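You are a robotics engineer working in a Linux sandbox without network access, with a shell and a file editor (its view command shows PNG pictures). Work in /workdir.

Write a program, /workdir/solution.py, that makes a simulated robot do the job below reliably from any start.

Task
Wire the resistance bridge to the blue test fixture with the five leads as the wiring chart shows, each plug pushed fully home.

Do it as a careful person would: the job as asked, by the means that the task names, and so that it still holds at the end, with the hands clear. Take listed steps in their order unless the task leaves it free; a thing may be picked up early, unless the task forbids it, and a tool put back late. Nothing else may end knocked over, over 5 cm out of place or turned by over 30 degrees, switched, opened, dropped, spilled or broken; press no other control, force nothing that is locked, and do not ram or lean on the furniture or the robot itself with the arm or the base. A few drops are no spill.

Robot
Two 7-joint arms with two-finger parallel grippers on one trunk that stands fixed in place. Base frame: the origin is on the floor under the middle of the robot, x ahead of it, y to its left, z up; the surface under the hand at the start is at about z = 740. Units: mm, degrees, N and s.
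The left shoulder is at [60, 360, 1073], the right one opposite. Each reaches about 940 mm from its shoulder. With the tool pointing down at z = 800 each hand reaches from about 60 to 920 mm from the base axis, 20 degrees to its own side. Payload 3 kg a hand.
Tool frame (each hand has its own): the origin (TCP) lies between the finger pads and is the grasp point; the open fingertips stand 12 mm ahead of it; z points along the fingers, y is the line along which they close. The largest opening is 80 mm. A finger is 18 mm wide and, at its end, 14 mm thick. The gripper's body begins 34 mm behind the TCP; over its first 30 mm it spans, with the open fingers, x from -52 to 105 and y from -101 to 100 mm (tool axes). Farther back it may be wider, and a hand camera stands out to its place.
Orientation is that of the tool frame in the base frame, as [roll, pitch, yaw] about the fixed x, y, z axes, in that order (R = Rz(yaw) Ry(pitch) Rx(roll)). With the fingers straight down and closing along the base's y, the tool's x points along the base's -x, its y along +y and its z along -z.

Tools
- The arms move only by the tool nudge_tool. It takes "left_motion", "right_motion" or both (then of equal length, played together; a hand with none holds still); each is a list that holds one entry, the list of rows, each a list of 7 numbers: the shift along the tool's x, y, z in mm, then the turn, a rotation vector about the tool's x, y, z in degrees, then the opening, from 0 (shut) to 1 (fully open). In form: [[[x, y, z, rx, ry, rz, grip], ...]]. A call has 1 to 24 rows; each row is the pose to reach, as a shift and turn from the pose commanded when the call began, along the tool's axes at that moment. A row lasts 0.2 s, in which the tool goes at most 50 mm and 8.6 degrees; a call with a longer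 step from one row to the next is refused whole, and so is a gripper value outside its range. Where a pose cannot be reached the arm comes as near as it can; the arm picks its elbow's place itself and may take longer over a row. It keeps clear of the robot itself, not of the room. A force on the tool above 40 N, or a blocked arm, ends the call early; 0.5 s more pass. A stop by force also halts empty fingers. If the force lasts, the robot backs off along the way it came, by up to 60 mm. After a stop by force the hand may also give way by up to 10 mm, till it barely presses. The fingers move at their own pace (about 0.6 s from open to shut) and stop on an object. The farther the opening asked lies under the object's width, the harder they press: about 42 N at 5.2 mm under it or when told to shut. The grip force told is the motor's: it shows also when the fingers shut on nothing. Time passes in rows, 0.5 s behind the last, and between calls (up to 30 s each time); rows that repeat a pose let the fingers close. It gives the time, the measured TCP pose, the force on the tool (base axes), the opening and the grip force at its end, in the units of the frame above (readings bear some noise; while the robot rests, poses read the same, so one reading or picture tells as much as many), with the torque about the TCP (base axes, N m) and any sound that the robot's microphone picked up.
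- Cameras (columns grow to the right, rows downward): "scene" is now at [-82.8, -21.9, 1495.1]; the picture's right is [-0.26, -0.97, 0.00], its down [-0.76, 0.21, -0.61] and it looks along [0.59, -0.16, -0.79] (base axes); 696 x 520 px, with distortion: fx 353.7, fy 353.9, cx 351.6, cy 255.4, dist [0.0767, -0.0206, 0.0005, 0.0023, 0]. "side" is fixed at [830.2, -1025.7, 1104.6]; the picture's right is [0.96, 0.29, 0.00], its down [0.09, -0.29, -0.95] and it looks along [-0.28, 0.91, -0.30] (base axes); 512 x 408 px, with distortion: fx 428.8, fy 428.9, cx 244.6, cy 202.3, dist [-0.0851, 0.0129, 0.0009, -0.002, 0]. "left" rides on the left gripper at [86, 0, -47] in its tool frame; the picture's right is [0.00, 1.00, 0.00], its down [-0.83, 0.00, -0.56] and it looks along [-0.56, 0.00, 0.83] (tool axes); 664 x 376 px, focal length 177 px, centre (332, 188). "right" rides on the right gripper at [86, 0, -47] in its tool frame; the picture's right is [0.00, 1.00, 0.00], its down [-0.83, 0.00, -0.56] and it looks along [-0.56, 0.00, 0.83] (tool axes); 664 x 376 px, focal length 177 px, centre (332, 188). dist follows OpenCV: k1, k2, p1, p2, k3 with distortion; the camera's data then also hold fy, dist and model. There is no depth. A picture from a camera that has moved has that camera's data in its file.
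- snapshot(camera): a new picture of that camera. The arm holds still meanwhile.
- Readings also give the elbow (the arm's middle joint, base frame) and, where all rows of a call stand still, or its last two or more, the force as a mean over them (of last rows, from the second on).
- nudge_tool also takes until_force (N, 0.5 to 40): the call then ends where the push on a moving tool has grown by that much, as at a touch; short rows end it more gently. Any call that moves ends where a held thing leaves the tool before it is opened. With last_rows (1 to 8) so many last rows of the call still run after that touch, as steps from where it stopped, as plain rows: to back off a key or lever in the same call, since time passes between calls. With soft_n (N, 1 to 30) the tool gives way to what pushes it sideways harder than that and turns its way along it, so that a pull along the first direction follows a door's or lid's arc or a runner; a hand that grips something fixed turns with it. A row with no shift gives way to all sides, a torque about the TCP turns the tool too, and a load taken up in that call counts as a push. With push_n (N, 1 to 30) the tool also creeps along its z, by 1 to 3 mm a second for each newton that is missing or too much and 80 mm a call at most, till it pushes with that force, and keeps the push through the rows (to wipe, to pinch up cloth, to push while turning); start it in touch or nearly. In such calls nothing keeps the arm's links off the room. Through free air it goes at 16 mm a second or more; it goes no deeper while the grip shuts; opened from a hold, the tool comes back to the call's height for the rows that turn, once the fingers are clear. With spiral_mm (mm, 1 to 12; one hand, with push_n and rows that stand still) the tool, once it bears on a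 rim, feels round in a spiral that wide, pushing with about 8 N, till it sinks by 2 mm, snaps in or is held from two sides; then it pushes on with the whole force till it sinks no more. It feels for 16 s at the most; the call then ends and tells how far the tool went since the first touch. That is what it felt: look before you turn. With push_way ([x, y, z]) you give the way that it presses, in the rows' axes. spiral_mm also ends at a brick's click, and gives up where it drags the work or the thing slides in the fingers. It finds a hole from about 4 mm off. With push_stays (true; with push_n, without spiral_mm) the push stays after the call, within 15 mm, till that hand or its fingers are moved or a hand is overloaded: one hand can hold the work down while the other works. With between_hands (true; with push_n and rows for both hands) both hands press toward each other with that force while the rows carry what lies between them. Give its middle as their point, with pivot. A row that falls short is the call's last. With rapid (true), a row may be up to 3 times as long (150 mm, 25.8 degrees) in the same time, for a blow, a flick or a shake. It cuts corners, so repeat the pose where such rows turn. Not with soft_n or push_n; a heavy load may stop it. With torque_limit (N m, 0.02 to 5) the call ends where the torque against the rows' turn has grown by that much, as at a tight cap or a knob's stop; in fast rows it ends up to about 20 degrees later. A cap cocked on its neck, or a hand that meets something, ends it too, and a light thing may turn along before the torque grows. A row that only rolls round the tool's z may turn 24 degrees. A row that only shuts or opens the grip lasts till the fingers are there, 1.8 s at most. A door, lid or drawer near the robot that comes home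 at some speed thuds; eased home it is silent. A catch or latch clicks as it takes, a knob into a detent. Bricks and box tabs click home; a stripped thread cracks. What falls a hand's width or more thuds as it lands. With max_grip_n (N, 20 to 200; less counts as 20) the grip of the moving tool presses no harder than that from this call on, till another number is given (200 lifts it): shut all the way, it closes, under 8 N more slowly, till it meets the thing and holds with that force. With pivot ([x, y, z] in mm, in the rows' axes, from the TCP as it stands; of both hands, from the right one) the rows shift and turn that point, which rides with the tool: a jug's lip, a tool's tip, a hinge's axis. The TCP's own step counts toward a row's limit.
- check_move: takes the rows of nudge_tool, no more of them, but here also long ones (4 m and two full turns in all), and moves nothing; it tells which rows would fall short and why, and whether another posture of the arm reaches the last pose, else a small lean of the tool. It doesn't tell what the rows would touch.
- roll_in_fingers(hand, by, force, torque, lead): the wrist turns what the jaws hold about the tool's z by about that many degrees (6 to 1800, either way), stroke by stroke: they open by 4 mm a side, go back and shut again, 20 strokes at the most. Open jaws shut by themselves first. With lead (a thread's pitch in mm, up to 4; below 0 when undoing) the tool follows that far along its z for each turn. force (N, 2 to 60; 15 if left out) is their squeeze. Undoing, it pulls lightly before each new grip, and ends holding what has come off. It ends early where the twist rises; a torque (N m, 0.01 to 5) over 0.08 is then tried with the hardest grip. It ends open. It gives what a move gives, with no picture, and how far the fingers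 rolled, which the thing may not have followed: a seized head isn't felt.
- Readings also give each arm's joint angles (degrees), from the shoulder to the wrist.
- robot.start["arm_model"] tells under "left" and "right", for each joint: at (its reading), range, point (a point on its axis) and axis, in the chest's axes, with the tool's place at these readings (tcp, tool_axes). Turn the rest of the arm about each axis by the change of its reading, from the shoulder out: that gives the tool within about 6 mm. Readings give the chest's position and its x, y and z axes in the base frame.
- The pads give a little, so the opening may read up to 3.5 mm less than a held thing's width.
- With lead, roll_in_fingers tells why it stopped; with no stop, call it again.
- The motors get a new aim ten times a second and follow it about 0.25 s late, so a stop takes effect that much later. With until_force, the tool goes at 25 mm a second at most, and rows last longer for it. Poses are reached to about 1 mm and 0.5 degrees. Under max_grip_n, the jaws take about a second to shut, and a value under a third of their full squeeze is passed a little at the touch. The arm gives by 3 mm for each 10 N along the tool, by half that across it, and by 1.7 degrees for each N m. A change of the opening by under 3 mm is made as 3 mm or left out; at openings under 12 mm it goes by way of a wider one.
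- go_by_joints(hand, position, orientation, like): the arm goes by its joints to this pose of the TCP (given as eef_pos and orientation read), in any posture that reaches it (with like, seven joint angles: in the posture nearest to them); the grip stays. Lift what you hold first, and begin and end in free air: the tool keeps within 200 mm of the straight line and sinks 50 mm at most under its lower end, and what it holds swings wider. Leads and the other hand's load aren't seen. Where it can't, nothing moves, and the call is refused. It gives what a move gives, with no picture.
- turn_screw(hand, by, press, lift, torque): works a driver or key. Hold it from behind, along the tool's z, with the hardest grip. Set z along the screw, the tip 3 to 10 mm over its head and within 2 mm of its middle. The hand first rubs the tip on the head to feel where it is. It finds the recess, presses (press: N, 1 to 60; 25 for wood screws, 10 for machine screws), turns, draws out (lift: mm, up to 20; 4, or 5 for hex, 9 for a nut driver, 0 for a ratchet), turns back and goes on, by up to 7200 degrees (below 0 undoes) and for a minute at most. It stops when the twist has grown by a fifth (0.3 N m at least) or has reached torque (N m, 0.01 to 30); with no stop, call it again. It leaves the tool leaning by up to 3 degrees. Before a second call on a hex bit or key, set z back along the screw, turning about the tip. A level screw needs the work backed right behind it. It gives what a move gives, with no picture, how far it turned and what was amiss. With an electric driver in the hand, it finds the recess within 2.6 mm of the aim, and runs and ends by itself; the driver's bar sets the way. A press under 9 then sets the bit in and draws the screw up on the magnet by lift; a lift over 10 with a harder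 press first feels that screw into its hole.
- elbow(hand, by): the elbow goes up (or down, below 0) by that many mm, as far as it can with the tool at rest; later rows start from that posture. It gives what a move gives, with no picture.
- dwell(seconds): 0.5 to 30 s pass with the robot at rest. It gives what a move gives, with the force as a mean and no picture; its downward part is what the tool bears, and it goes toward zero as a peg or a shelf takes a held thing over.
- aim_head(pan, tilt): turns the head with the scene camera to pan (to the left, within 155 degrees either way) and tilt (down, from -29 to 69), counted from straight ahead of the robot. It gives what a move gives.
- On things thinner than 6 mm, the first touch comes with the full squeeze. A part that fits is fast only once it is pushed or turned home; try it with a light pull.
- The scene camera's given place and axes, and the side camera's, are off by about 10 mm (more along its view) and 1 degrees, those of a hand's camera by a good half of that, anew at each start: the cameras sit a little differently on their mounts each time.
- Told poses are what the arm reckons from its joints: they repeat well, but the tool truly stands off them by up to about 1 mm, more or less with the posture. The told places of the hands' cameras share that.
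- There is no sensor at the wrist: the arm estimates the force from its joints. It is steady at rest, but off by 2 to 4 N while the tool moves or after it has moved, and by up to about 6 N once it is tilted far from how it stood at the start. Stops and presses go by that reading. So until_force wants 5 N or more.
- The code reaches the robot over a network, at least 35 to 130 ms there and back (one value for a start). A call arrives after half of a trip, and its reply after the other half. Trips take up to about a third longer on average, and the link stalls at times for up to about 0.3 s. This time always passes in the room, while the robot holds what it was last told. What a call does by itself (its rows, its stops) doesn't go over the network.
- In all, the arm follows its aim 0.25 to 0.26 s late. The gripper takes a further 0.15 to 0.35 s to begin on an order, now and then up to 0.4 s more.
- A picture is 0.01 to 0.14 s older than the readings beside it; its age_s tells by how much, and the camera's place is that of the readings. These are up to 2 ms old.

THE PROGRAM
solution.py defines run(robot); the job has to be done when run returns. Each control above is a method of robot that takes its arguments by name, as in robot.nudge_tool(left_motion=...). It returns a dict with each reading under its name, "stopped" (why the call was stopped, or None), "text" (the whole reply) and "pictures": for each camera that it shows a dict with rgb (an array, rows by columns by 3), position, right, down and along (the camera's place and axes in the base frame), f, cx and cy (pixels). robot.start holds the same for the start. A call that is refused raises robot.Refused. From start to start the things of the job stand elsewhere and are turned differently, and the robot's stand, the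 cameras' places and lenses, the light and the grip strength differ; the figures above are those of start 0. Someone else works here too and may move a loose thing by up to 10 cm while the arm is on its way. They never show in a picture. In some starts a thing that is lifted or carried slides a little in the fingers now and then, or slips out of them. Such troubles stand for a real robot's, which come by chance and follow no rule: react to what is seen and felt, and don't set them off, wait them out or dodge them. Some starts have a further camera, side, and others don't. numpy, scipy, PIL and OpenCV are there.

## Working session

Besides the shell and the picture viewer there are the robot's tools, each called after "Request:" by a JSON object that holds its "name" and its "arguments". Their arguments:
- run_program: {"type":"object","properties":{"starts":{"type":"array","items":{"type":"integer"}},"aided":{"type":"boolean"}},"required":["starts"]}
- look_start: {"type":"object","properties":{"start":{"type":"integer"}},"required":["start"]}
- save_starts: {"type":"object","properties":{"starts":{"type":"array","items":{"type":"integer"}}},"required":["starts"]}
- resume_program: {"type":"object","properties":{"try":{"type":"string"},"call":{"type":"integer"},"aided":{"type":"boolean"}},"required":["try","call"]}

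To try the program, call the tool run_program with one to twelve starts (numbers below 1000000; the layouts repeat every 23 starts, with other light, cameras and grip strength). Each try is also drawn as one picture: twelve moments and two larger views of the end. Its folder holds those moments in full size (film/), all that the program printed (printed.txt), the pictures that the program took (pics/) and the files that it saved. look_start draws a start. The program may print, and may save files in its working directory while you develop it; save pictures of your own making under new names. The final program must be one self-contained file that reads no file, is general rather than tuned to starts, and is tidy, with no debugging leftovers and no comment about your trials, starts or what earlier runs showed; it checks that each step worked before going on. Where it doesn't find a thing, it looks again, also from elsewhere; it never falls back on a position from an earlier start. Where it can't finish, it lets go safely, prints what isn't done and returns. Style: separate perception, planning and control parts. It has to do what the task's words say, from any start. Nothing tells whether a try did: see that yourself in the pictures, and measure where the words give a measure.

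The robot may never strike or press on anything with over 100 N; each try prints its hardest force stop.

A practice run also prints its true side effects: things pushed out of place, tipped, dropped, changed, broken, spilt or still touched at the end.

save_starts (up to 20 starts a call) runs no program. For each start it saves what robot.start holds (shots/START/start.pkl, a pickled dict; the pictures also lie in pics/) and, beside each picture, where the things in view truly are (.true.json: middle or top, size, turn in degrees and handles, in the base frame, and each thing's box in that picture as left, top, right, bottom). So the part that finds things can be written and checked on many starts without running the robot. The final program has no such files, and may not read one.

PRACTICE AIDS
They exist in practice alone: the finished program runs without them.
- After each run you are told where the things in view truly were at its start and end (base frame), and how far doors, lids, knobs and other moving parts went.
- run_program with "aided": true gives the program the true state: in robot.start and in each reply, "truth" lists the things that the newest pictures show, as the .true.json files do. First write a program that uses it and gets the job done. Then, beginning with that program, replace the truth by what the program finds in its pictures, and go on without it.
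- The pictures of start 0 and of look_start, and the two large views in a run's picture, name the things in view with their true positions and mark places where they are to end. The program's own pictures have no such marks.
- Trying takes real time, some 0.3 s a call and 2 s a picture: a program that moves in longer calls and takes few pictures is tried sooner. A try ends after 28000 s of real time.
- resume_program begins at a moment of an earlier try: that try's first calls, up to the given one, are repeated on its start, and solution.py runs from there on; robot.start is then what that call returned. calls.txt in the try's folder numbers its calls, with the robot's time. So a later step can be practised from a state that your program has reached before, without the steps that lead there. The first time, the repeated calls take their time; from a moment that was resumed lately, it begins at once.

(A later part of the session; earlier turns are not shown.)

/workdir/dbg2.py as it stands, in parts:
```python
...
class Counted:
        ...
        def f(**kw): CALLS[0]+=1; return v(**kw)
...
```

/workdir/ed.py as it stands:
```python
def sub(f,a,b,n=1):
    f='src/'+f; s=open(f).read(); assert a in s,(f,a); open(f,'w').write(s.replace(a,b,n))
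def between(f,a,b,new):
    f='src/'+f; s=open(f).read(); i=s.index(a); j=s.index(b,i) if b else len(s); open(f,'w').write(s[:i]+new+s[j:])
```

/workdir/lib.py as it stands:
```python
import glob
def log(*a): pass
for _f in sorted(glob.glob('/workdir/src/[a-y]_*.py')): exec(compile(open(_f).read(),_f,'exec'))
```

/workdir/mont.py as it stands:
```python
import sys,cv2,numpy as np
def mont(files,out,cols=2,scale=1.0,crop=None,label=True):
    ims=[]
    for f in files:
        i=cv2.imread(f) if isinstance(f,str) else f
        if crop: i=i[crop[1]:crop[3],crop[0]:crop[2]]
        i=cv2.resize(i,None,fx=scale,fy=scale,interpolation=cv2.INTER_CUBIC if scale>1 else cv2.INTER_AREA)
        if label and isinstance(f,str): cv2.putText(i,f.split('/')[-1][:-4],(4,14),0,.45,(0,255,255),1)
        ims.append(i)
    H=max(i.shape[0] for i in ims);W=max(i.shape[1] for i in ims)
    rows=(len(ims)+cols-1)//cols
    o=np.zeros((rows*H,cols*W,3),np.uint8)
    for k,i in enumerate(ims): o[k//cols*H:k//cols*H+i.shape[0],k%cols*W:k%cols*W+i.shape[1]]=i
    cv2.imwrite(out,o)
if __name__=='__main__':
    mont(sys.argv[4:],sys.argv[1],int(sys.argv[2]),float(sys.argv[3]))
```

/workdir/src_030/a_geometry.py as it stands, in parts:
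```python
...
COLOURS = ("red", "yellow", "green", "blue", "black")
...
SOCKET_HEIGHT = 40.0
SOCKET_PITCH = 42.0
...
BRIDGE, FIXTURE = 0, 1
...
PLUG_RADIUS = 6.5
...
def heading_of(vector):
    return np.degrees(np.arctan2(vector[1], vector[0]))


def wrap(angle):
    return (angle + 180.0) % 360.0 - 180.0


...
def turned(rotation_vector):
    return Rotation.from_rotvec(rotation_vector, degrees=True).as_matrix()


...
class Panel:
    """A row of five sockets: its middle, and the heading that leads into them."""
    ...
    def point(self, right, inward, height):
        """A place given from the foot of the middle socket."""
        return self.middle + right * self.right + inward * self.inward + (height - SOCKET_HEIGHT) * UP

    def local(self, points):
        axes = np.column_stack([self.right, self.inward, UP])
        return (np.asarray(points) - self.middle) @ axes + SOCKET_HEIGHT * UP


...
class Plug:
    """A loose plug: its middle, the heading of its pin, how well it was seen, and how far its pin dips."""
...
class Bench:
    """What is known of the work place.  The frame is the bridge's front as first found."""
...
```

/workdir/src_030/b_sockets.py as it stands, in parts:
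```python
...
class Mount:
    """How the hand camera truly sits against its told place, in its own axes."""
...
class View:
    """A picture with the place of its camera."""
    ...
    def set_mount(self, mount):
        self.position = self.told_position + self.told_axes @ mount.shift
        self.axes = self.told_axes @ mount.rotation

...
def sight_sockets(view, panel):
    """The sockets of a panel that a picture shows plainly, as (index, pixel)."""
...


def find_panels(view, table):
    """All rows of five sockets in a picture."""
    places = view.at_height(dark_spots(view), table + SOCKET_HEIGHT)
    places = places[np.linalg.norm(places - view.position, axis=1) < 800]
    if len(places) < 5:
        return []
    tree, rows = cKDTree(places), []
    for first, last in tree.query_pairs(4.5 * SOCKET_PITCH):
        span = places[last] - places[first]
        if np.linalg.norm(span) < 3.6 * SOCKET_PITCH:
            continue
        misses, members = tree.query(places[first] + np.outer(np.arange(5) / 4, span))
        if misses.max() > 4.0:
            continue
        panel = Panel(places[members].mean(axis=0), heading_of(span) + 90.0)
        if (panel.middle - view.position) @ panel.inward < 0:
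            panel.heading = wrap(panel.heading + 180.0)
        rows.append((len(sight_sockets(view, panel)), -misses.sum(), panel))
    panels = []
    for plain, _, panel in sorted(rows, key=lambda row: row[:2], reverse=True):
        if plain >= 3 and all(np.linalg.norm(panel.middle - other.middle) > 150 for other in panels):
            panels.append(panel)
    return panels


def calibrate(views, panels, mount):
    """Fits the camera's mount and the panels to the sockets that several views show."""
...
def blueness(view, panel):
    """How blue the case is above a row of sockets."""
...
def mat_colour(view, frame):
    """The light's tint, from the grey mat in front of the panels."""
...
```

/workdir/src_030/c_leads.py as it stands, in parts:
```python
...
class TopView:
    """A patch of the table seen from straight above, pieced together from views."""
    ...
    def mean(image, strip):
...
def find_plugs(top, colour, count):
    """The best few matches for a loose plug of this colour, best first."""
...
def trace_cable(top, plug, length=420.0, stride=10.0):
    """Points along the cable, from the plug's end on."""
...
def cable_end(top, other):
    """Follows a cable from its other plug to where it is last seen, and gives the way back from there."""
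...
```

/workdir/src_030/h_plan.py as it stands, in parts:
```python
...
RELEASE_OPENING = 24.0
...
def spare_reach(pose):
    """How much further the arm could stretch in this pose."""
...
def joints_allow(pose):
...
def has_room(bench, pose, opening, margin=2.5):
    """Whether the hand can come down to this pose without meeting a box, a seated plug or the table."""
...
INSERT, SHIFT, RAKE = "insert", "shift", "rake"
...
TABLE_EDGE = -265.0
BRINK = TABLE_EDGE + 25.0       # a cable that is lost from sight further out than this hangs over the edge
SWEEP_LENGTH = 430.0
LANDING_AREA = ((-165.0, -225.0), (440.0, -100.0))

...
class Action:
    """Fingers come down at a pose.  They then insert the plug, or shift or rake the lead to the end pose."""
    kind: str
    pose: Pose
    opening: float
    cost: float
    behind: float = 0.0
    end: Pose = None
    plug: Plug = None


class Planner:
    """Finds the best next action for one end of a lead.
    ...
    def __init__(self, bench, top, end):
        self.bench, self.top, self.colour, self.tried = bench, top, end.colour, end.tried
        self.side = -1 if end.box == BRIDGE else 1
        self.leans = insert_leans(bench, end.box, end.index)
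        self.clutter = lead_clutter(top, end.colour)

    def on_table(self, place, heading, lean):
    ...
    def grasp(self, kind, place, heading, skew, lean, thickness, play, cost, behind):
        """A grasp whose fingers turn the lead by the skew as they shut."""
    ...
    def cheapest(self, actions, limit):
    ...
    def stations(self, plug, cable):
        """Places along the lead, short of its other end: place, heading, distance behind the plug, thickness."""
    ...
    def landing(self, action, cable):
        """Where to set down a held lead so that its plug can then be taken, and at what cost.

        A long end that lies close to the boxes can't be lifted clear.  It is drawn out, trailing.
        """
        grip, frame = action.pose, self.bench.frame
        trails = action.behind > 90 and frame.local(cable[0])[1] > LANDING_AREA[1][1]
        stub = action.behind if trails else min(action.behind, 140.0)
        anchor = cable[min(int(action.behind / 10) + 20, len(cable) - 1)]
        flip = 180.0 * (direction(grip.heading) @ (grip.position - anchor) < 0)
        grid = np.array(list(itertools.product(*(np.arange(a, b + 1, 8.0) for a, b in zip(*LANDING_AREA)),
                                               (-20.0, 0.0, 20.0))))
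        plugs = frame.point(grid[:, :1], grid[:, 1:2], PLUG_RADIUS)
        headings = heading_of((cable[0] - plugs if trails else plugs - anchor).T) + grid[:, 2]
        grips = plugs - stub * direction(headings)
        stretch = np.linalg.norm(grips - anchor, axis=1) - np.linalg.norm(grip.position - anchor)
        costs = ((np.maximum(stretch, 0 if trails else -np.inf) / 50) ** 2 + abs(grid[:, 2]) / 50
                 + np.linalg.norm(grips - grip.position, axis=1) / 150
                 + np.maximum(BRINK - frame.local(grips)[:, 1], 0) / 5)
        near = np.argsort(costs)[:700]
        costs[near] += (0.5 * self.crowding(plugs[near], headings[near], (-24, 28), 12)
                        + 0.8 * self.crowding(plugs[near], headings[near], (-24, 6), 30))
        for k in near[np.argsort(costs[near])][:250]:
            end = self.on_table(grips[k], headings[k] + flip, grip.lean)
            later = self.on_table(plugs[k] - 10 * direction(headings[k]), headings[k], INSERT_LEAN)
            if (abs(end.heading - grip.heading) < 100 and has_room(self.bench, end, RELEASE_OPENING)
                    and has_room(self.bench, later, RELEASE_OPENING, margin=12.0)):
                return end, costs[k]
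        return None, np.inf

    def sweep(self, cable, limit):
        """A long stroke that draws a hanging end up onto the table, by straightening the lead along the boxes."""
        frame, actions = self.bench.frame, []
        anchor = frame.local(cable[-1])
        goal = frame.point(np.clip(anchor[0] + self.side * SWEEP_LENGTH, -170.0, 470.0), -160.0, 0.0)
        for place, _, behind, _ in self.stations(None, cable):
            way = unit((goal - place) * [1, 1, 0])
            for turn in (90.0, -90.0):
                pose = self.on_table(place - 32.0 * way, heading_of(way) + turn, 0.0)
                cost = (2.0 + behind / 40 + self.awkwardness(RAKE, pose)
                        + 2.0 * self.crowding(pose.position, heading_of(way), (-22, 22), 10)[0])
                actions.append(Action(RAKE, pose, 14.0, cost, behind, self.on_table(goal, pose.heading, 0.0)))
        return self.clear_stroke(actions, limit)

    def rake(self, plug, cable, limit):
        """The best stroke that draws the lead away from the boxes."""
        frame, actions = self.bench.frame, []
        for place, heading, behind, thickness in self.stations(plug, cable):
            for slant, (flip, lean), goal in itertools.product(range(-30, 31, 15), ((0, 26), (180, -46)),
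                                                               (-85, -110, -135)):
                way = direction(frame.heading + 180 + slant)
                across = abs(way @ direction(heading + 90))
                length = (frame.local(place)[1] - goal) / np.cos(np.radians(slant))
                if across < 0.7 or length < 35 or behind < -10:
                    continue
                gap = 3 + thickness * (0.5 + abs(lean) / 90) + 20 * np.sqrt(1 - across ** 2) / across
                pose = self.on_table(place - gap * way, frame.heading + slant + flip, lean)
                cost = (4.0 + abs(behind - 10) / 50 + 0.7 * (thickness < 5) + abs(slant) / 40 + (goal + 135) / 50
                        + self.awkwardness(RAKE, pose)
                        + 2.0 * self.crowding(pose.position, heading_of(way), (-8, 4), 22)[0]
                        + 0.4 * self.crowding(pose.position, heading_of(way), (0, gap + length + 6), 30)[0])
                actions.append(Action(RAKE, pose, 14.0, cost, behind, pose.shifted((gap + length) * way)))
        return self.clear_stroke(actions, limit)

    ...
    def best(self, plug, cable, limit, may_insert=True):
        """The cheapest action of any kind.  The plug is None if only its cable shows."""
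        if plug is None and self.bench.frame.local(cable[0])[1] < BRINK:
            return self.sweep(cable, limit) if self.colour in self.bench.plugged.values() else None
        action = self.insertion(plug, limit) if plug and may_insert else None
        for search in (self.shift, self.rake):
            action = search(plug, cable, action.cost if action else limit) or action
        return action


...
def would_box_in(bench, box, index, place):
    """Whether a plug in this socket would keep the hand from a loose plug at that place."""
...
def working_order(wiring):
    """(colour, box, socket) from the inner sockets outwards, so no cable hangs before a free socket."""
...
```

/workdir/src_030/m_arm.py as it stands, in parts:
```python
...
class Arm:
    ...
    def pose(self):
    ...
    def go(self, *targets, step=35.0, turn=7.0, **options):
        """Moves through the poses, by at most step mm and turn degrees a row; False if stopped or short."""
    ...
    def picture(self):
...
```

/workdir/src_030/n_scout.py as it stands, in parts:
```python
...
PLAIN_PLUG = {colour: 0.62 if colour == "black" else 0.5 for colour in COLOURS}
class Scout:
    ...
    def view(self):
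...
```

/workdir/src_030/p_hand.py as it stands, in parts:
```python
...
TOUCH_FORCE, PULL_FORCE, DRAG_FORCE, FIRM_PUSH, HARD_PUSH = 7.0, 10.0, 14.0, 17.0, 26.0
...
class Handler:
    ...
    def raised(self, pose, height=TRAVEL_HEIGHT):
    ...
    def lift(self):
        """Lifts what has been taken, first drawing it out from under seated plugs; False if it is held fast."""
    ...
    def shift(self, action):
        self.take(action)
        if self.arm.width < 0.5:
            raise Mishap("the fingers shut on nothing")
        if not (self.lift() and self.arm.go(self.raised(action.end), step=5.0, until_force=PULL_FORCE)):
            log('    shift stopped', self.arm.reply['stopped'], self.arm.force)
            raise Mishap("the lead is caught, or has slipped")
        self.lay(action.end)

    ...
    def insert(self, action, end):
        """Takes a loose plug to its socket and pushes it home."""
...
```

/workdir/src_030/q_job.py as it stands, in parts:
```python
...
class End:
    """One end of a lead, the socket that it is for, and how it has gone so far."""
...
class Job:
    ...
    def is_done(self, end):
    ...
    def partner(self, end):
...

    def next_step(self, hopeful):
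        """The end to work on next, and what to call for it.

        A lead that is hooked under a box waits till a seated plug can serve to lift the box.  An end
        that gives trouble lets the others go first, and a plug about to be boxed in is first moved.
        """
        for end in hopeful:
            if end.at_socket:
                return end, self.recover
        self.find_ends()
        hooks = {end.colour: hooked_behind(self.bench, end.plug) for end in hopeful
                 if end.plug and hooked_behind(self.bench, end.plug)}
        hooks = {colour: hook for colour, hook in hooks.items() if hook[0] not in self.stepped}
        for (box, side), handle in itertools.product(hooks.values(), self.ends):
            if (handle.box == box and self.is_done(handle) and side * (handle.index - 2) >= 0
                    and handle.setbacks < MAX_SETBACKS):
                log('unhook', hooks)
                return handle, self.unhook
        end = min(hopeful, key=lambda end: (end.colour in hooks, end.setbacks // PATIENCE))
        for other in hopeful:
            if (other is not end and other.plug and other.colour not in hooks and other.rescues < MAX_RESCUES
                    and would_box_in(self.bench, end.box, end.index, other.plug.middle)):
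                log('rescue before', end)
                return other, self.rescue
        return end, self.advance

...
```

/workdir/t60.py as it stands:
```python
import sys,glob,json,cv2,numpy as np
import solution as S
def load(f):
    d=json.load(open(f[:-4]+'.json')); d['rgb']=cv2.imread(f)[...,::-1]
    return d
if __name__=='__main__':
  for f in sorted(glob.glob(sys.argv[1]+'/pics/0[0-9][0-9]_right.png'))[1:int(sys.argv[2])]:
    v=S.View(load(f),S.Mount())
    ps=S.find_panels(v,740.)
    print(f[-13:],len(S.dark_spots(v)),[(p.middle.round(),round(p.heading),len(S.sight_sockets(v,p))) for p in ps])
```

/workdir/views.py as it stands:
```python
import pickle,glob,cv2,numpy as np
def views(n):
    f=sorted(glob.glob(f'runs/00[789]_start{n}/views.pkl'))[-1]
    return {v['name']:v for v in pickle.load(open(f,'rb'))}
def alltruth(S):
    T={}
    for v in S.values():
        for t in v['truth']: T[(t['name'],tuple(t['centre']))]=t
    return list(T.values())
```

View /workdir/v/a.png

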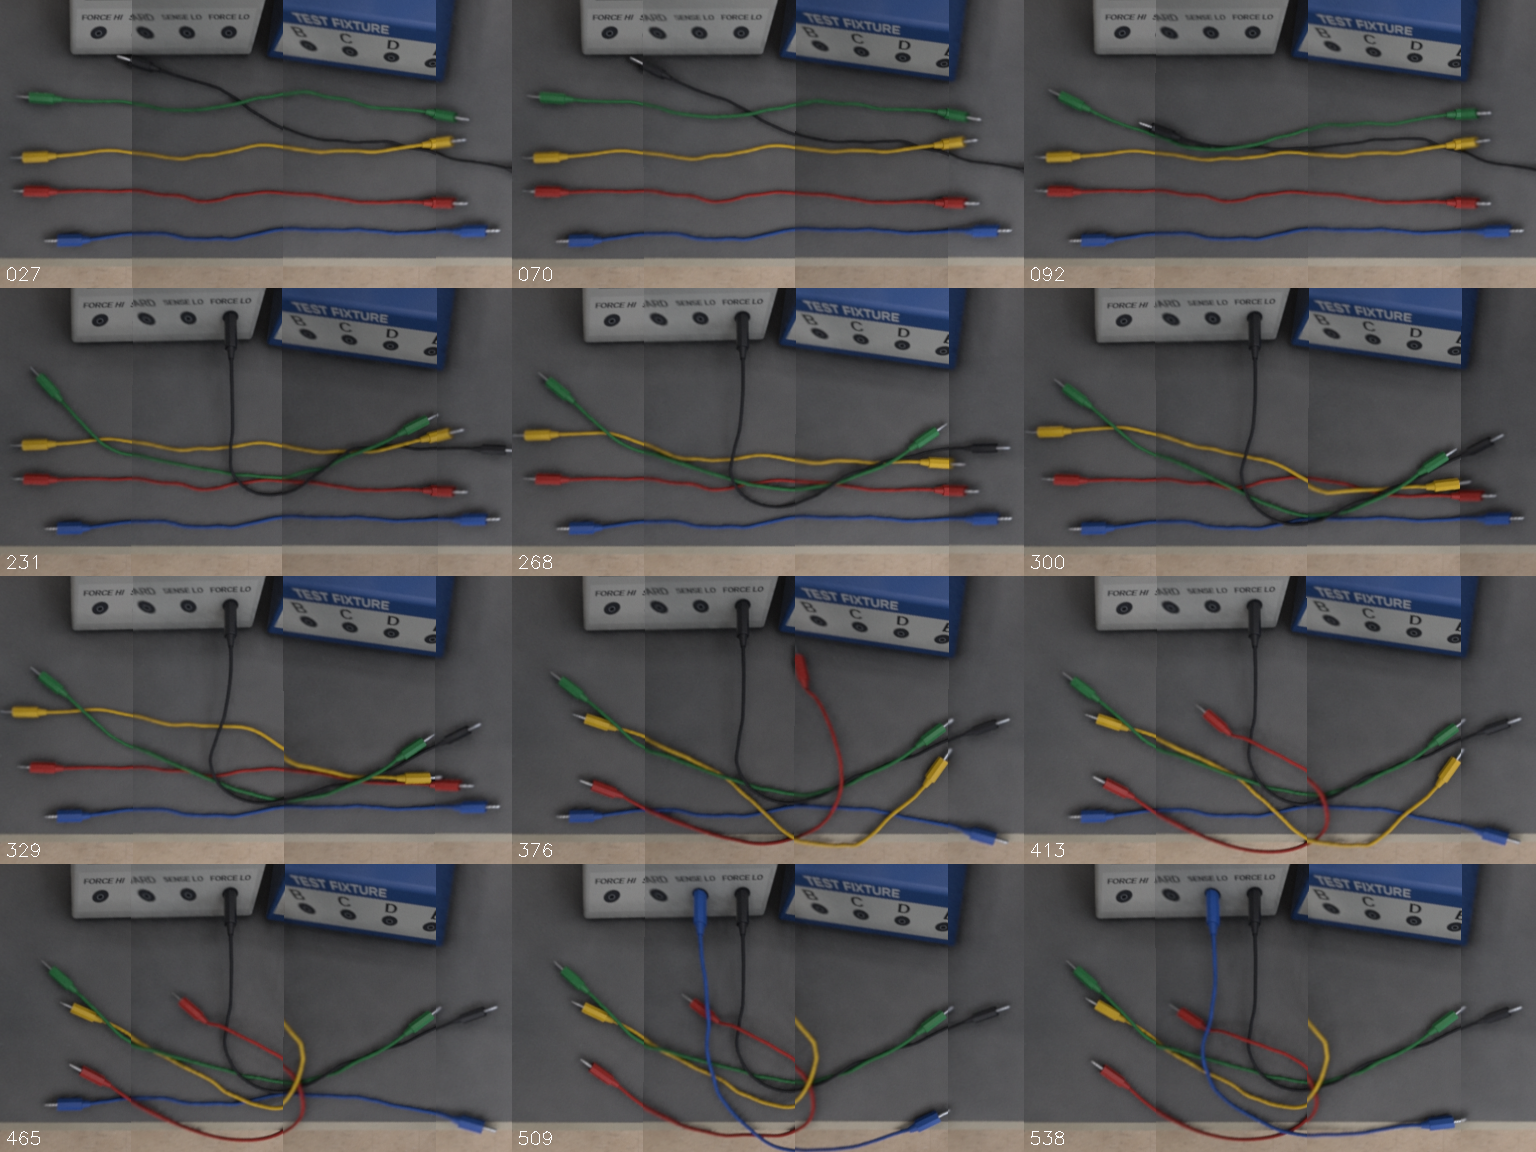

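```bash
cd /workdir && python t52.py 030_start216 12 13 16 17 18 19 20 21 22 >/dev/null; cat > /tmp/t.py <<'E'
import sys; sys.path.insert(0,'/workdir')
from tl import *
import json
run='runs/030_start216'
t,s,P,w,k,names,starts=pickle.load(open('t52_216.pkl','rb')); m=Mount(t,s); P=[Panel(*p) for p in P]
def load(n):
    j=json.load(open(f'{run}/pics/{n}_right.json')); j['rgb']=cv2.imread(f'{run}/pics/{n}_right.png')[...,::-1]; return View(j,m,24.)
ends=[End(*e) for e in working_order(dict(red=(0,1),yellow=(1,0),green=(2,4),blue=(3,2),black=(4,3)))]
print([str(e) for e in ends])
for n,missing in ((13,[(1,2),(1,3),(1,4),(0,1),(0,0)]),(22,[(1,2)]),(30,[(1,2)])):
    b=Bench(P[0],list(P),w,{(e.box,e.index):e.colour for e in ends if (e.box,e.index) not in missing})
    i=starts[n]; V=[load(x) for x in names[i:i+4]]
    top=TopView(V,b,(-230,-290),(560,90),1.25)
    print(n,[(b.frame.local(p.middle),round(p.heading),round(p.score,2)) for p in find_plugs(top,'blue',3)])
    place=P[0].point(42,-25,PLUG_RADIUS)
    c=cable_end(top,Plug('blue',place,P[0].heading))
    print(len(c),b.frame.local(c)[:,:2].round().tolist())
    e=[e for e in ends if (e.box,e.index)==(1,2)][0]
    pl=Planner(b,top,e)
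    print([ (b.frame.local(p)[:2].round().tolist(),be) for p,h,be,t in pl.stations(None,c)])
    print(pl.sweep(c,30))
E
python /tmp/t.py
```

```text
['the black lead to socket 5 of the bridge', 'the yellow lead to socket 1 of the fixture', 'the blue lead to socket 4 of the bridge', 'the red lead to socket 2 of the fixture', 'the green lead to socket 3 of the bridge', 'the blue lead to socket 3 of the fixture', 'the yellow lead to socket 2 of the bridge', 'the black lead to socket 4 of the fixture', 'the red lead to socket 1 of the bridge', 'the green lead to socket 5 of the fixture']
13 [(array([ 128.5, -216.5,    6.5]), -109, 0.3), (array([ 150.4, -259.5,    6.5]), -134, 0.2), (array([ 426. , -112.9,    6.5]), 149, 0.07)]
25 [[150.0, -266.0], [148.0, -256.0], [145.0, -247.0], [141.0, -238.0], [137.0, -229.0], [131.0, -221.0], [126.0, -212.0], [121.0, -203.0], [117.0, -194.0], [111.0, -186.0], [106.0, -178.0], [100.0, -169.0], [94.0, -161.0], [89.0, -152.0], [86.0, -143.0], [82.0, -134.0], [79.0, -124.0], [75.0, -115.0], [70.0, -107.0], [65.0, -98.0], [60.0, -89.0], [56.0, -80.0], [51.0, -71.0], [46.0, -63.0], [42.0, -53.0]]
[([148.0, -256.0], 38.5), ([121.0, -203.0], 98.5)]
None
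22 [(array([ 147.8, -256.7,    6.5]), -114, 0.2), (array([ -45.9, -253.1,    6.5]), -116, 0.07), (array([ -33.2, -289.1,    6.5]), 64, 0.07)]
25 [[149.0, -267.0], [144.0, -258.0], [139.0, -250.0], [133.0, -242.0], [128.0, -233.0], [122.0, -225.0], [117.0, -216.0], [112.0, -208.0], [107.0, -199.0], [101.0, -191.0], [96.0, -182.0], [91.0, -174.0], [86.0, -165.0], [83.0, -155.0], [80.0, -146.0], [77.0, -136.0], [74.0, -127.0], [70.0, -118.0], [65.0, -109.0], [61.0, -100.0], [57.0, -90.0], [54.0, -81.0], [50.0, -72.0], [46.0, -63.0], [42.0, -53.0]]
[([144.0, -258.0], 38.5), ([133.0, -242.0], 58.5), ([122.0, -225.0], 78.5), ([112.0, -208.0], 98.5)]
None
30 [(array([ 149.4, -260.8,    6.5]), 119, 0.18), (array([ -45. , -253.1,    6.5]), -115, 0.07), (array([ -31.8, -289. ,    6.5]), 65, 0.07)]
25 [[148.0, -268.0], [144.0, -259.0], [139.0, -250.0], [133.0, -242.0], [128.0, -233.0], [122.0, -225.0], [117.0, -216.0], [112.0, -208.0], [107.0, -199.0], [101.0, -191.0], [96.0, -182.0], [91.0, -174.0], [86.0, -165.0], [83.0, -155.0], [80.0, -146.0], [77.0, -136.0], [74.0, -127.0], [70.0, -118.0], [66.0, -108.0], [61.0, -100.0], [58.0, -90.0], [54.0, -81.0], [50.0, -72.0], [46.0, -63.0], [42.0, -53.0]]
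[([144.0, -259.0], 38.5), ([133.0, -242.0], 58.5), ([122.0, -225.0], 78.5), ([112.0, -208.0], 98.5)]
None
```

View /workdir/v/a.png

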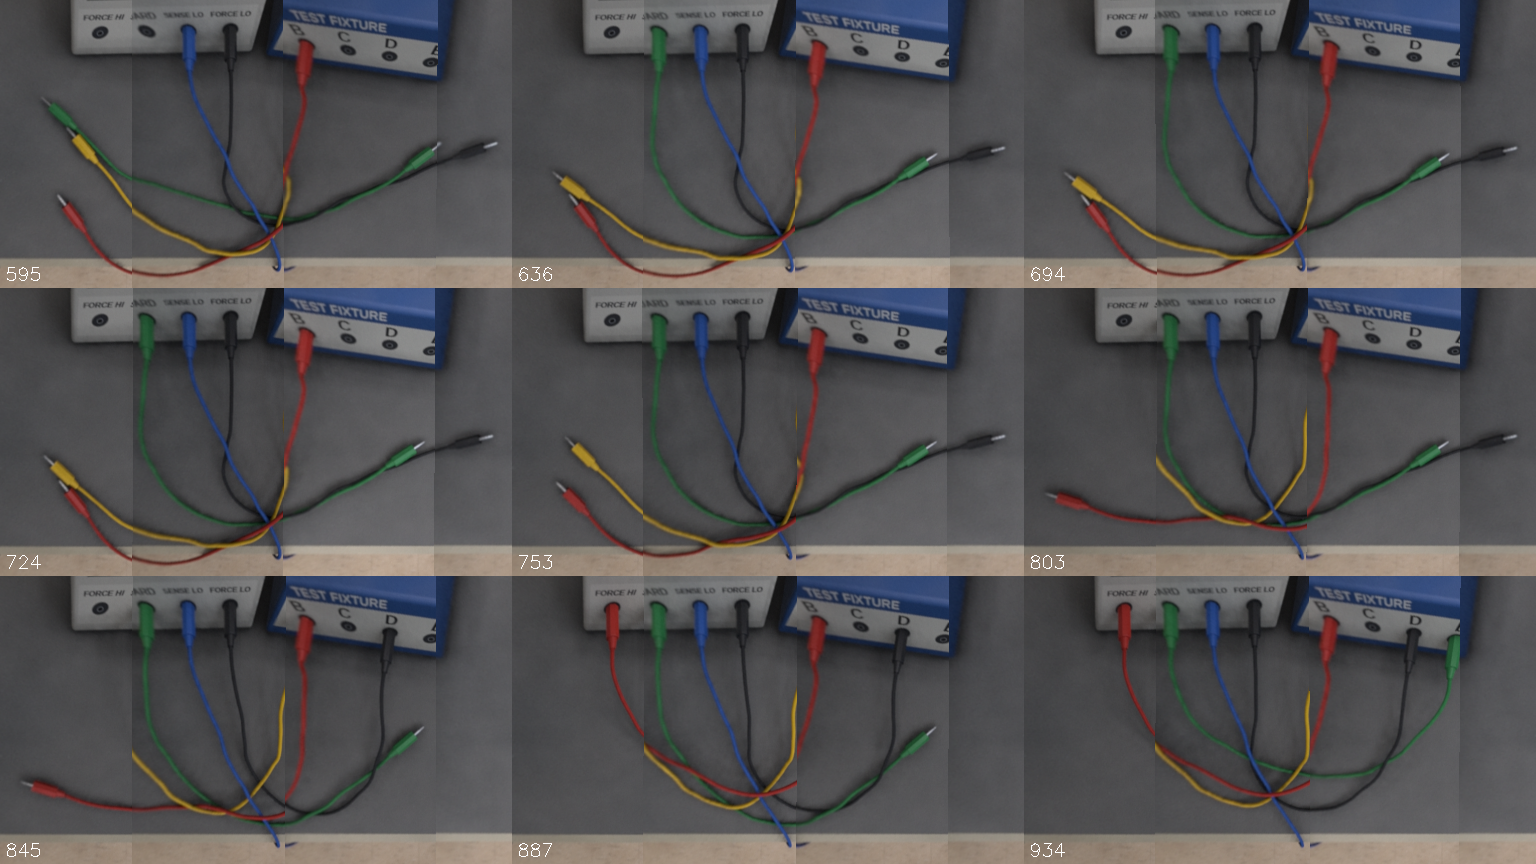

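```bash
cd /workdir && nproc && cat >> /tmp/t.py <<'E'
for r,i,lean in ((470,-160,0),(470,-160,20),(430,-140,0),(430,-140,20)):
    p=pl.on_table(b.frame.point(r,i,0),b.frame.heading,lean); print(r,i,lean,round(spare_reach(p)),joints_allow(p),has_room(b,p,14.))
E
python /tmp/t.py | tail -4
cat > t61.py <<'E'
from tl import *
import json,multiprocessing as mp
cv2.setNumThreads(1)
def one(run):
    def load(n):
        j=json.load(open(f'{run}/pics/{n}_right.json')); j['rgb']=cv2.imread(f'{run}/pics/{n}_right.png')[...,::-1]; return j
    names=sorted((f.split('/')[-1][:-10] for f in glob.glob(run+'/pics/*_right.png')),key=int)[1:]
    V=[View(load(n),Mount(),24.) for n in names]
    for k,v in enumerate(V):
        P=find_panels(v,740.)
        if len(P)==2 and k>0: P=sorted(P,key=lambda p:blueness(v,p)); break
    m=Mount()
    for _ in range(3): m,P,_m=calibrate(V[k:k+6],P,m)
    for v in V: v.set_mount(m)
    b=Bench(P[0],P,mat_colour(V[k+2],P[0]))
    L=[b.frame.local(v.position) for v in V]
    starts=[i for i in range(len(V)-3) if abs(L[i][0]-L[i+3][0])>440 and all(abs(L[i+j][2]-185)<25 and abs(L[i+j][0]-L[i+min(j+1,3)][0])<230 for j in range(4))]
    out=[]
    for n,i in enumerate(starts):
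        top=TopView(V[i:i+4],b,(-230,-290),(560,90),1.25)
        for c in COLOURS:
            for p in find_plugs(top,c,2):
                l=b.frame.local(p.middle)
                if p.score>PLAIN_PLUG[c]-.05 and l[1]<-170:
                    cab=b.frame.local(trace_cable(top,p,200.))
                    out.append((n,names[i],c,l[0],l[1],wrap(p.heading-b.frame.heading+90),cab[:,1].min()))
    return run,out
if __name__=='__main__':
    runs=[r for r in sorted(glob.glob('runs/027_*')+glob.glob('runs/030_*')) if '219' not in r]
    with mp.Pool(4) as pool: R=pool.map(one,runs)
    pickle.dump(R,open('t61.pkl','wb'))
E
time python t61.py
```

```text
2
470 -160 0 0 False False
470 -160 20 38 False False
430 -140 0 16 False False
430 -140 20 56 True True
real	8m13.125s
user	15m46.303s
sys	0m25.156s
```

```bash
cd /workdir && python - <<'E'
import pickle
for run,out in pickle.load(open('t61.pkl','rb')):
    last={}; s=''
    for n,nm,c,x,y,h,m in out:
        if y<-232 or m<-262:
            key=(c,round(x/8),round(y/5))
            if key in last: continue
            last[key]=1
            s+=' %d%s(%d,%d|%d)'%(n,c[0:3],x,y,m)
    print(run[-3:],s)
E
```

```text
200  1bla(119,-247|-236) 3bla(116,-246|-235) 6blu(286,-204|-262) 12red(125,-274|-267) 12blu(273,-174|-298) 12bla(121,-269|-274) 13bla(342,-188|-285) 13bla(287,-264|-285) 15bla(342,-192|-278)
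201  1bla(52,-235|-245) 2bla(51,-235|-244) 4bla(131,-257|-251) 4bla(107,-255|-255) 5bla(119,-253|-250) 6bla(129,-252|-246) 7bla(122,-245|-232) 7bla(-216,-187|-415) 8bla(126,-246|-234) 14red(-35,-192|-263) 15red(-41,-192|-278)
202  0blu(-89,-233|-238) 0blu(425,-240|-239) 2bla(66,-232|-246) 4blu(412,-239|-238) 5bla(109,-249|-240) 6blu(425,-245|-240) 6bla(123,-244|-224) 7blu(356,-238|-251) 7bla(204,-244|-246) 8red(163,-252|-249) 8blu(355,-238|-259) 10bla(153,-244|-243) 12red(-70,-192|-277) 13red(-70,-192|-279)
203  0blu(426,-237|-236) 2blu(426,-237|-235) 3blu(350,-236|-268) 4bla(128,-248|-236) 9bla(119,-245|-230) 10red(25,-171|-264) 10bla(187,-249|-247) 11bla(123,-249|-234) 12bla(106,-244|-230) 13bla(-217,-198|-423) 14red(-23,-251|-374) 14bla(-25,-240|-290) 15bla(-219,-202|-430)
204  6blu(293,-205|-264) 6bla(138,-256|-253) 6bla(165,-255|-251) 7bla(151,-253|-248) 7bla(200,-250|-237)
205  3bla(125,-234|-224) 8bla(174,-248|-248) 9bla(245,-245|-233) 11red(13,-193|-289) 13red(-7,-214|-285)
206  2bla(121,-246|-233) 4bla(127,-249|-235) 6bla(174,-252|-249) 7blu(303,-206|-306) 7bla(125,-253|-235) 9yel(202,-242|-218) 9bla(223,-244|-228) 10red(-82,-185|-262) 10blu(309,-228|-309) 10bla(246,-247|-236) 10bla(95,-246|-225) 11bla(194,-257|-250) 12bla(194,-257|-251)
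207  0blu(434,-246|-244) 7blu(358,-246|-264)
208  0blu(396,-245|-242) 5blu(323,-241|-332) 12bla(187,-245|-233) 14red(-43,-195|-278)
209  0blu(-116,-234|-232) 2blu(-115,-234|-232) 3blu(323,-222|-308) 4bla(79,-233|-217) 6bla(78,-232|-217) 7blu(323,-222|-273)
210  0blu(-123,-242|-239) 8blu(-125,-242|-239) 10blu(307,-218|-285) 12red(29,-198|-263) 12blu(309,-218|-280) 14red(32,-191|-269) 15red(44,-189|-290) 16red(36,-188|-275)
211  1bla(-183,-268|-354) 2bla(-183,-267|-348) 4bla(121,-254|-250) 5bla(107,-257|-260) 7blu(332,-216|-262) 8bla(320,-177|-263) 9red(-29,-196|-278)
212  0blu(-85,-240|-239) 7blu(345,-230|-265) 11bla(58,-254|-253) 12bla(132,-252|-234) 13bla(124,-256|-254) 14red(-27,-212|-283) 14bla(118,-254|-241) 16red(-48,-211|-291) 16bla(254,-207|-272) 16bla(159,-261|-246) 17red(-52,-214|-289)
213  0blu(-123,-246|-243) 1blu(-124,-246|-243) 4blu(315,-212|-276) 5red(-50,-170|-271) 6blu(316,-212|-269) 10yel(-47,-216|-273) 10yel(185,-260|-273) 10gre(167,-189|-274) 10bla(128,-271|-280) 12gre(-34,-260|-278) 12bla(58,-276|-287) 13red(-61,-172|-283) 15red(-77,-200|-280) 17gre(2,-240|-230)
214  0blu(-75,-232|-239) 0blu(438,-246|-245) 1blu(-75,-232|-241) 3blu(358,-244|-266) 4bla(127,-241|-232) 5blu(342,-250|-239) 6bla(133,-247|-237) 10red(14,-193|-283) 13red(-4,-221|-283)
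215  10blu(332,-203|-266) 22bla(-218,-209|-437)
216  7red(-89,-195|-265) 7blu(391,-256|-247) 10red(-92,-190|-270) 10blu(322,-250|-299) 11red(-93,-192|-275) 11blu(326,-253|-267) 12red(-112,-196|-274) 18red(-125,-192|-265)
217  5blu(352,-227|-262) 7blu(353,-227|-267) 10bla(114,-243|-224) 13red(21,-181|-264) 14red(-31,-241|-250)
218  0blu(376,-242|-240) 5blu(303,-244|-343) 5bla(278,-246|-233)
220  1bla(-187,-266|-356) 5blu(308,-221|-262) 6blu(323,-227|-263) 6bla(104,-243|-225) 7bla(146,-252|-245) 8bla(156,-246|-241) 10bla(136,-248|-240) 11red(151,-254|-251) 12bla(120,-250|-234) 14bla(-186,-268|-372)
221  0red(371,-234|-231) 0blu(-42,-259|-243) 2bla(-48,-247|-237) 5red(-62,-199|-279)
222  6blu(301,-226|-291) 7red(6,-178|-267) 14red(-4,-191|-266)
223  4blu(277,-206|-296) 9red(-57,-172|-276) 9blu(284,-217|-298) 11red(-56,-172|-276)
```

```bash
cd /workdir && cat ed.py && cat src/m_arm.py
```

```text
def sub(f,a,b,n=1):
    f='src/'+f; s=open(f).read(); assert a in s,(f,a); open(f,'w').write(s.replace(a,b,n))
def between(f,a,b,new):
    f='src/'+f; s=open(f).read(); i=s.index(a); j=s.index(b,i) if b else len(s); open(f,'w').write(s[:i]+new+s[j:])

# =============================================================================
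# Control: one arm
# =============================================================================

class Arm:
    """Moves one arm through poses, and keeps its latest readings."""

    MAX_POSES, MAX_ROWS, MAX_STEP, MAX_TURN = 18, 24, 48.0, 8.2
    FULL_OPENING = 80.0
    POSTURE = [-55.0, -60.0, 75.0, 135.0, 60.0, 75.0, -25.0]

    def __init__(self, robot, side):
        self.robot, self.side = robot, side
        self.reply = robot.start
        self.opening = self.FULL_OPENING
        self.snapped = False

    def reading(self, name):
        return np.array(self.reply[f"{self.side}_{name}"], float)

    @property
    def position(self):
        return self.reading("eef_pos")

    @property
    def width(self):
        return float(self.reading("width"))

    @property
    def force(self):
        return self.reading("ft_force")

    @property
    def axes(self):
        return Rotation.from_euler("xyz", self.reading("orientation"), degrees=True).as_matrix()

    @property
    def pose(self):
        axes = self.axes
        heading = unwound(heading_of(axes[:, 1]) - 90.0)
        return Pose(self.position, heading, np.degrees(np.arctan2(-axes[2, 0], -axes[2, 2])))

    def rows_to(self, poses):
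        """The rows that lead through these poses, with more between them where a step would be too long."""
        position, axes, moves = self.position, self.axes, [np.zeros(6)]
        for pose in poses:
            move = np.concatenate([(pose.position - position) @ axes,
                                   Rotation.from_matrix(axes.T @ pose.axes).as_rotvec(degrees=True)])
            turn = np.degrees(Rotation.from_matrix(turned(moves[-1][3:]).T @ turned(move[3:])).magnitude())
            count = int(max(np.linalg.norm(move[:3] - moves[-1][:3]) / self.MAX_STEP, turn / self.MAX_TURN)) + 1
            moves += list(np.linspace(moves[-1], move, count + 1)[1:])
        return [[*map(float, move), self.opening / self.FULL_OPENING] for move in moves[1:]]

    def play(self, rows, **options):
        self.reply = self.robot.nudge_tool(**{f"{self.side}_motion": [rows]}, **options)
        self.snapped |= "snap" in str(self.reply.get("heard"))
        return self.reply["stopped"] is None

    def nudge(self, shift, rows=2, **options):
        """Shifts the commanded pose, which under load is not the measured one."""
        row = [*map(float, shift @ self.axes), 0.0, 0.0, 0.0, self.opening / self.FULL_OPENING]
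        return self.play([row] * rows, **options)

    def tilt(self, angle, about):
        """Adds to the commanded lean, turning about a place."""
        count = int(abs(angle) / 1.2) + 1
        rows = [[0.0, 0.0, 0.0, 0.0, -angle * min((k + 1) / count, 1.0), 0.0, self.opening / self.FULL_OPENING]
                for k in range(count + 1)]
        return self.play(rows, pivot=[*map(float, (about - self.position) @ self.axes)])

    def sway(self, angle):
        """Tips the hand sideways, and back again."""
        shares = [*np.linspace(0, 1, 9)[1:], 1.0, 1.0, *np.linspace(1, 0, 9)[1:]]
        return self.play([[0.0, 0.0, 0.0, float(share * angle), 0.0, 0.0, self.opening / self.FULL_OPENING]
                          for share in shares])

    def go(self, *targets, step=35.0, turn=7.0, **options):
        """Moves through the poses, by at most step mm and turn degrees a row; False if stopped or short."""
        path, last = [], self.pose
        for target in targets:
            angle = np.hypot(target.heading - last.heading, target.lean - last.lean)
            count = int(max(np.linalg.norm(target.position - last.position) / step, angle / turn)) + 1
            poses = [last.towards(target, (k + 1) / count) for k in range(count)]
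            path += [within_reach(pose) if angle > 30 else pose for pose in poses[:-1]] + [target]
            last = target
        for part in np.array_split(np.arange(len(path)), -(-len(path) // self.MAX_POSES)):
            if not self.play(self.rows_to([path[k] for k in part])[:self.MAX_ROWS], **options):
                return False
            if not self.is_at(path[part[-1]], distance=15.0, angle=8.0):
                return False
        return True

    def settle(self, target, tolerance=0.6):
        """Corrects the pose until it is within the tolerance."""
        for _ in range(3):
            if np.linalg.norm(self.position - target.position) < tolerance:
                break
            self.go(target)

    def is_at(self, pose, distance=2.5, angle=2.5):
        askew = np.degrees(Rotation.from_matrix(self.axes.T @ pose.axes).magnitude())
        return np.linalg.norm(self.position - pose.position) < distance and askew < angle

    def take_posture(self):
        """Goes to a high pose by the joints, with the elbow swung inwards."""
        self.reply = self.robot.go_by_joints(hand=self.side, position=[470.0, -280.0, 1070.0],
                                             orientation=[180.0, 0.0, 180.0], like=self.POSTURE)

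    def keep_posture(self, lost=False):
        """Brings the elbow back to its swing; the tool stays where it is unless the posture is lost."""
        elbow = posture(self.pose)[0]
        if abs(elbow[2] - self.reading("elbow")[2]) > 20:
            self.reply = self.robot.elbow(hand=self.side, by=float(elbow[2] - self.reading("elbow")[2]))
        joints = self.reading("joint angles")
        if lost or np.linalg.norm(elbow - self.reading("elbow")) > 150 or joints[0] < -150 or joints[5] < 0:
            log('      POSTURE LOST', lost, self.reading('joint angles'), self.reading('elbow') - elbow)
            self.go(within_reach(self.pose.at_height(max(self.position[2], 1000.0))))
            self.take_posture()

    def grip(self, opening):
        self.opening = opening
        self.nudge(np.zeros(3))

    def picture(self):
        return self.robot.snapshot(camera=self.side)["pictures"][self.side]
```

```bash
cd /workdir && cat > /tmp/p1.py <<'E'
from ed import *
sub('b_sockets.py','''    """All rows of five sockets in a picture."""''','''    """All rows of five sockets in a picture.  A row's length tells its distance better than its height does."""''')
sub('b_sockets.py','''tree.query_pairs(4.5 * SOCKET_PITCH):
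        span = places[last] - places[first]
        if np.linalg.norm(span) < 3.6 * SOCKET_PITCH:
            continue''','''tree.query_pairs(5.4 * SOCKET_PITCH):
        span = places[last] - places[first]
        if np.linalg.norm(span) < 3.2 * SOCKET_PITCH:
            continue''')
sub('b_sockets.py','''        panel = Panel(places[members].mean(axis=0), heading_of(span) + 90.0)
''','''        ray = (places[members].mean(axis=0) - view.position) * 4 * SOCKET_PITCH / np.linalg.norm(span)
        panel = Panel(view.position + ray, heading_of(span) + 90.0)
''')
sub('h_plan.py','SWEEP_LENGTH = 430.0\n','')
sub('h_plan.py','''    end: Pose = None
    plug: Plug = None
''','''    end: Pose = None
    plug: Plug = None
    detour: tuple = ()
''')
sub('h_plan.py','''        self.side = -1 if end.box == BRIDGE else 1
''','')
sub('h_plan.py','''                 + np.maximum(BRINK - frame.local(grips)[:, 1], 0) / 5)''','''                 + np.maximum(BRINK - frame.local(grips)[:, 1], 0) / 5 + np.maximum(BRINK + 35 - grid[:, 1], 0) / 60)''')
between('h_plan.py','    def sweep(self','    def rake(self','''    def hoist(self, cable, limit):
        """Brings up a hanging end: pinched at the edge, it is swung high over the seated plug, and down beyond."""
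        frame = self.bench.frame
        right, inward, _ = frame.local(cable[-1])
        actions = [self.grasp(SHIFT, place, heading + 180, skew, 0.0, 4.0, 6.0, behind / 15, behind)
                   for place, heading, behind, _ in self.stations(None, cable) for skew in range(-45, 46, 15)]
        for action in self.cheapest(actions, limit):
            tether = max(10.0 * len(cable) - action.behind, 150.0)
            height = SOCKET_HEIGHT + np.sqrt(tether ** 2 - 50.0 ** 2)
            action.detour = (replace(action.pose, position=frame.point(right, inward - 50, height)),)
            rights = right + np.array([-1, 1]) * np.sqrt(tether ** 2 - 100.0 ** 2)
            places = frame.point(np.clip(rights, *np.array(LANDING_AREA)[:, 0])[:, None], inward - 70, 0.0)
            for place in sorted(places, key=lambda place: -np.linalg.norm(place - action.pose.position)):
                action.end = self.on_table(place, action.pose.heading, 0.0)
                if has_room(self.bench, action.end, RELEASE_OPENING):
                    return action
        return None

''')
sub('h_plan.py','''        return self.clear_stroke(actions, limit)

    def clear_stroke(self, actions, limit):
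''','')
sub('h_plan.py','self.sweep(cable, limit)','self.hoist(cable, limit)')
sub('p_hand.py','''        if not (self.lift() and self.arm.go(self.raised(action.end), step=5.0, until_force=PULL_FORCE)):''',
'''        if not (self.lift()
                and self.arm.go(*action.detour, self.raised(action.end), step=5.0, until_force=PULL_FORCE)):''')
sub('q_job.py','''    def next_step(self, hopeful):''','''    def teeters(self, end):
        """Whether an end's plug lies so near the table's edge that a cable might drag it over."""
        margin = 27.0 if self.is_done(self.partner(end)) else 13.0
        return (self.bench.frame.local(end.plug.middle)[1] < TABLE_EDGE + margin
                and end.plug.score > PLAIN_PLUG[end.colour] + 0.05)

    def next_step(self, hopeful):''')
sub('q_job.py','''        that gives trouble lets the others go first, and a plug about to be boxed in is first moved.''',
'''        that gives trouble lets the others go first.  A plug that may fall or be boxed in is first moved.''')
sub('q_job.py','''                    and would_box_in(self.bench, end.box, end.index, other.plug.middle)):''',
'''                    and (self.teeters(other) or would_box_in(self.bench, end.box, end.index, other.plug.middle))):''')
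E
PYTHONPATH=. python /tmp/p1.py && ./mk.sh dbg2.py && cat mk.sh && head -5 lib.py && cat > t62.py <<'E'
from tl import *
import json,multiprocessing as mp, final_030 as OLD, lib as NEW
cv2.setNumThreads(1)
def survey(M,pics,k):
    V=[M.View(p,M.Mount(),24.) for p in pics]
    P=M.find_panels(V[k],740.)
    if len(P)!=2: return None
    P=sorted(P,key=lambda p:M.blueness(V[k],p)); m=M.Mount()
    for _ in range(3): m,P,miss=M.calibrate(V[k:k+6],P,m)
    ok=len(miss)>=20 and np.median(np.abs(miss))<.8 and all(len(M.sight_sockets(*s))>=4 for s in zip(V[k+4:k+6],P))
    return ok,np.concatenate([P[0].middle,P[1].middle]),m.turn,len(miss)
def one(run):
    def load(n):
        j=json.load(open(f'{run}/pics/{n}_right.json')); j['rgb']=cv2.imread(f'{run}/pics/{n}_right.png')[...,::-1]; return j
    names=sorted((f.split('/')[-1][:-10] for f in glob.glob(run+'/pics/*_right.png')),key=int)[1:14]
    pics=[load(n) for n in names]
    k=next(k for k in range(1,8) if len(OLD.find_panels(OLD.View(pics[k],OLD.Mount()),740.))==2)
    ref=survey(OLD,pics,k); s='%s k%d pitch %.1f '%(run[-3:],k,ref[2][0])
    for M in (OLD,NEW):
        for pitch in (None,-3.,-2,2,3):
            R=turned([0 if pitch is None else ref[2][0]-pitch,0,0])
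            q=[]
            for p in pics:
                A=np.column_stack([p['right'],p['down'],p['along']])@R
                q.append(dict(p,right=A[:,0],down=A[:,1],along=A[:,2]))
            try: r=survey(M,q,k)
            except Exception as e: r=None
            s+='  --  ' if r is None else ' %s%.1f '%('+' if r[0] else 'X',np.abs(r[1]-ref[1]).max())
        s+=' | '
    return s
if __name__=='__main__':
    runs=[r for r in sorted(glob.glob('runs/027_*')+glob.glob('runs/030_*')) if '219' not in r]
    with mp.Pool(2) as pool: print('\n'.join(pool.map(one,runs)))
E
time python t62.py; sed -i 's/^import solution as S/import lib as S/' t60.py; python t60.py runs/030_start219 8
```

```text
#!/bin/bash
cat src/[a-y]_*.py dbg.py "$@" > solution.py
import glob
def log(*a): pass
for _f in sorted(glob.glob('/workdir/src/[a-y]_*.py')): exec(compile(open(_f).read(),_f,'exec'))
200 k1 pitch 0.8  +0.0  +6.9  +0.0  +0.0  +0.0  |  +0.0  +0.0  +0.0  +0.0  +0.0  | 
201 k1 pitch -0.3  +0.0   --    --   +0.0  +0.0  |  +0.0  +0.0  +0.0  +0.0  +0.0  | 
202 k1 pitch 0.0  +0.0  +0.0  +0.0   --    --   |  +0.0  +0.0  +0.0  +0.0  +0.0  | 
203 k1 pitch -0.2  +0.0  +0.0  +0.0  +0.0  +0.0  |  +0.0  +0.0  +0.0  +0.0  +0.0  | 
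204 k1 pitch -0.0  +0.0   --    --   +0.0  +0.0  |  +0.0  +0.0  +0.0  +0.0  +0.0  | 
205 k1 pitch 0.3  +0.0   --   +0.0  +0.0  +0.0  |  +0.0  +0.0  +0.0  +0.0  +0.0  | 
206 k1 pitch -0.3  +0.0  +0.0  +0.0  +0.0  +0.0  |  +0.0  +0.0  +0.0  +0.0  +0.0  | 
207 k1 pitch -0.1  +0.0  +0.0  +0.0  +0.0  +0.0  |  +0.0  +0.0  +0.0  +0.0  +0.0  | 
208 k1 pitch 0.3  +0.0  +0.0  +0.0  +0.0  +0.0  |  +0.0  +0.0  +0.0  +0.0  +0.0  | 
209 k1 pitch 0.4  +0.0   --   +0.0  +0.0  +0.0  |  +0.0  +0.0  +0.0  +0.0  +0.0  | 
210 k1 pitch 0.4  +0.0  +0.0  +0.0  +0.0   --   |  +0.0  +0.0  +0.0  +0.0  +0.0  | 
211 k1 pitch -0.2  +0.0  +0.0  +0.0  +0.0  +0.0  |  +0.0  +0.0  +0.0  +0.0  +0.0  | 
212 k1 pitch 0.1  +0.0  +0.0  +0.0  +0.0  +0.0  |  +0.0  +0.0  +0.0  +0.0  +0.0  | 
213 k1 pitch 0.7  +0.0  +0.0  +0.0  +0.0  +0.0  |  +0.0  +0.0  +0.0  +0.0  +0.0  | 
214 k1 pitch -0.7  +0.0  +0.0  +0.0  +0.0  +0.0  |  +0.0  +0.0  +0.0  +0.0  +0.0  | 
215 k1 pitch 0.4  +0.0   --   +0.0  +0.0  +0.0  |  +0.0  +0.0  +0.0  +0.0  +0.0  | 
216 k1 pitch 0.6  +0.0  +0.0  +0.0  +0.0   --   |  +0.0  +0.0  +0.0  +0.0  +0.0  | 
217 k1 pitch -0.0  +0.0  +0.0  +0.0  +0.0  +0.0  |  +0.0  +0.0  +0.0  +0.0  +0.0  | 
218 k1 pitch 0.2  +0.0  +0.0  +0.0  +0.0  +0.0  |  +0.0  +0.0  +0.0  +0.0  +0.0  | 
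220 k1 pitch 0.3  +0.0  +0.0  +0.0  X88.1   --   |  +0.0  +0.0  +0.0  +0.0  +0.0  | 
221 k1 pitch -0.0  +0.0  +0.0  +0.0  +0.0  +0.0  |  +0.0  +0.0  +0.0  +0.0  +0.0  | 
222 k1 pitch 0.1  +0.0  +0.0  +0.0  +0.0  +0.0  |  +0.0  +0.0  +0.0  +0.0  +0.0  | 
223 k1 pitch -0.1  +0.0  +0.0  +0.0  +0.2   --   |  +0.0  +0.0  +0.0  +0.0  +0.0  | 
005_right.png 139 [(array([548.,  98., 793.]), 46, 5), (array([744., -53., 796.]), 46, 5)]
008_right.png 109 [(array([742., -55., 799.]), 46, 5), (array([550.,  95., 795.]), 46, 5)]
011_right.png 118 [(array([551.,  96., 792.]), 46, 5), (array([745., -56., 797.]), 46, 5)]
013_right.png 107 [(array([549.,  95., 797.]), 46, 5)]
016_right.png 154 [(array([747., -56., 795.]), 46, 5), (array([547., 104., 788.]), 46, 4)]
018_right.png 115 [(array([747., -55., 792.]), 46, 5)]
020_right.png 128 [(array([550.,  96., 793.]), 46, 5), (array([746., -56., 797.]), 46, 5)]
real	1m43.714s
user	3m12.965s
sys	0m3.857s
```

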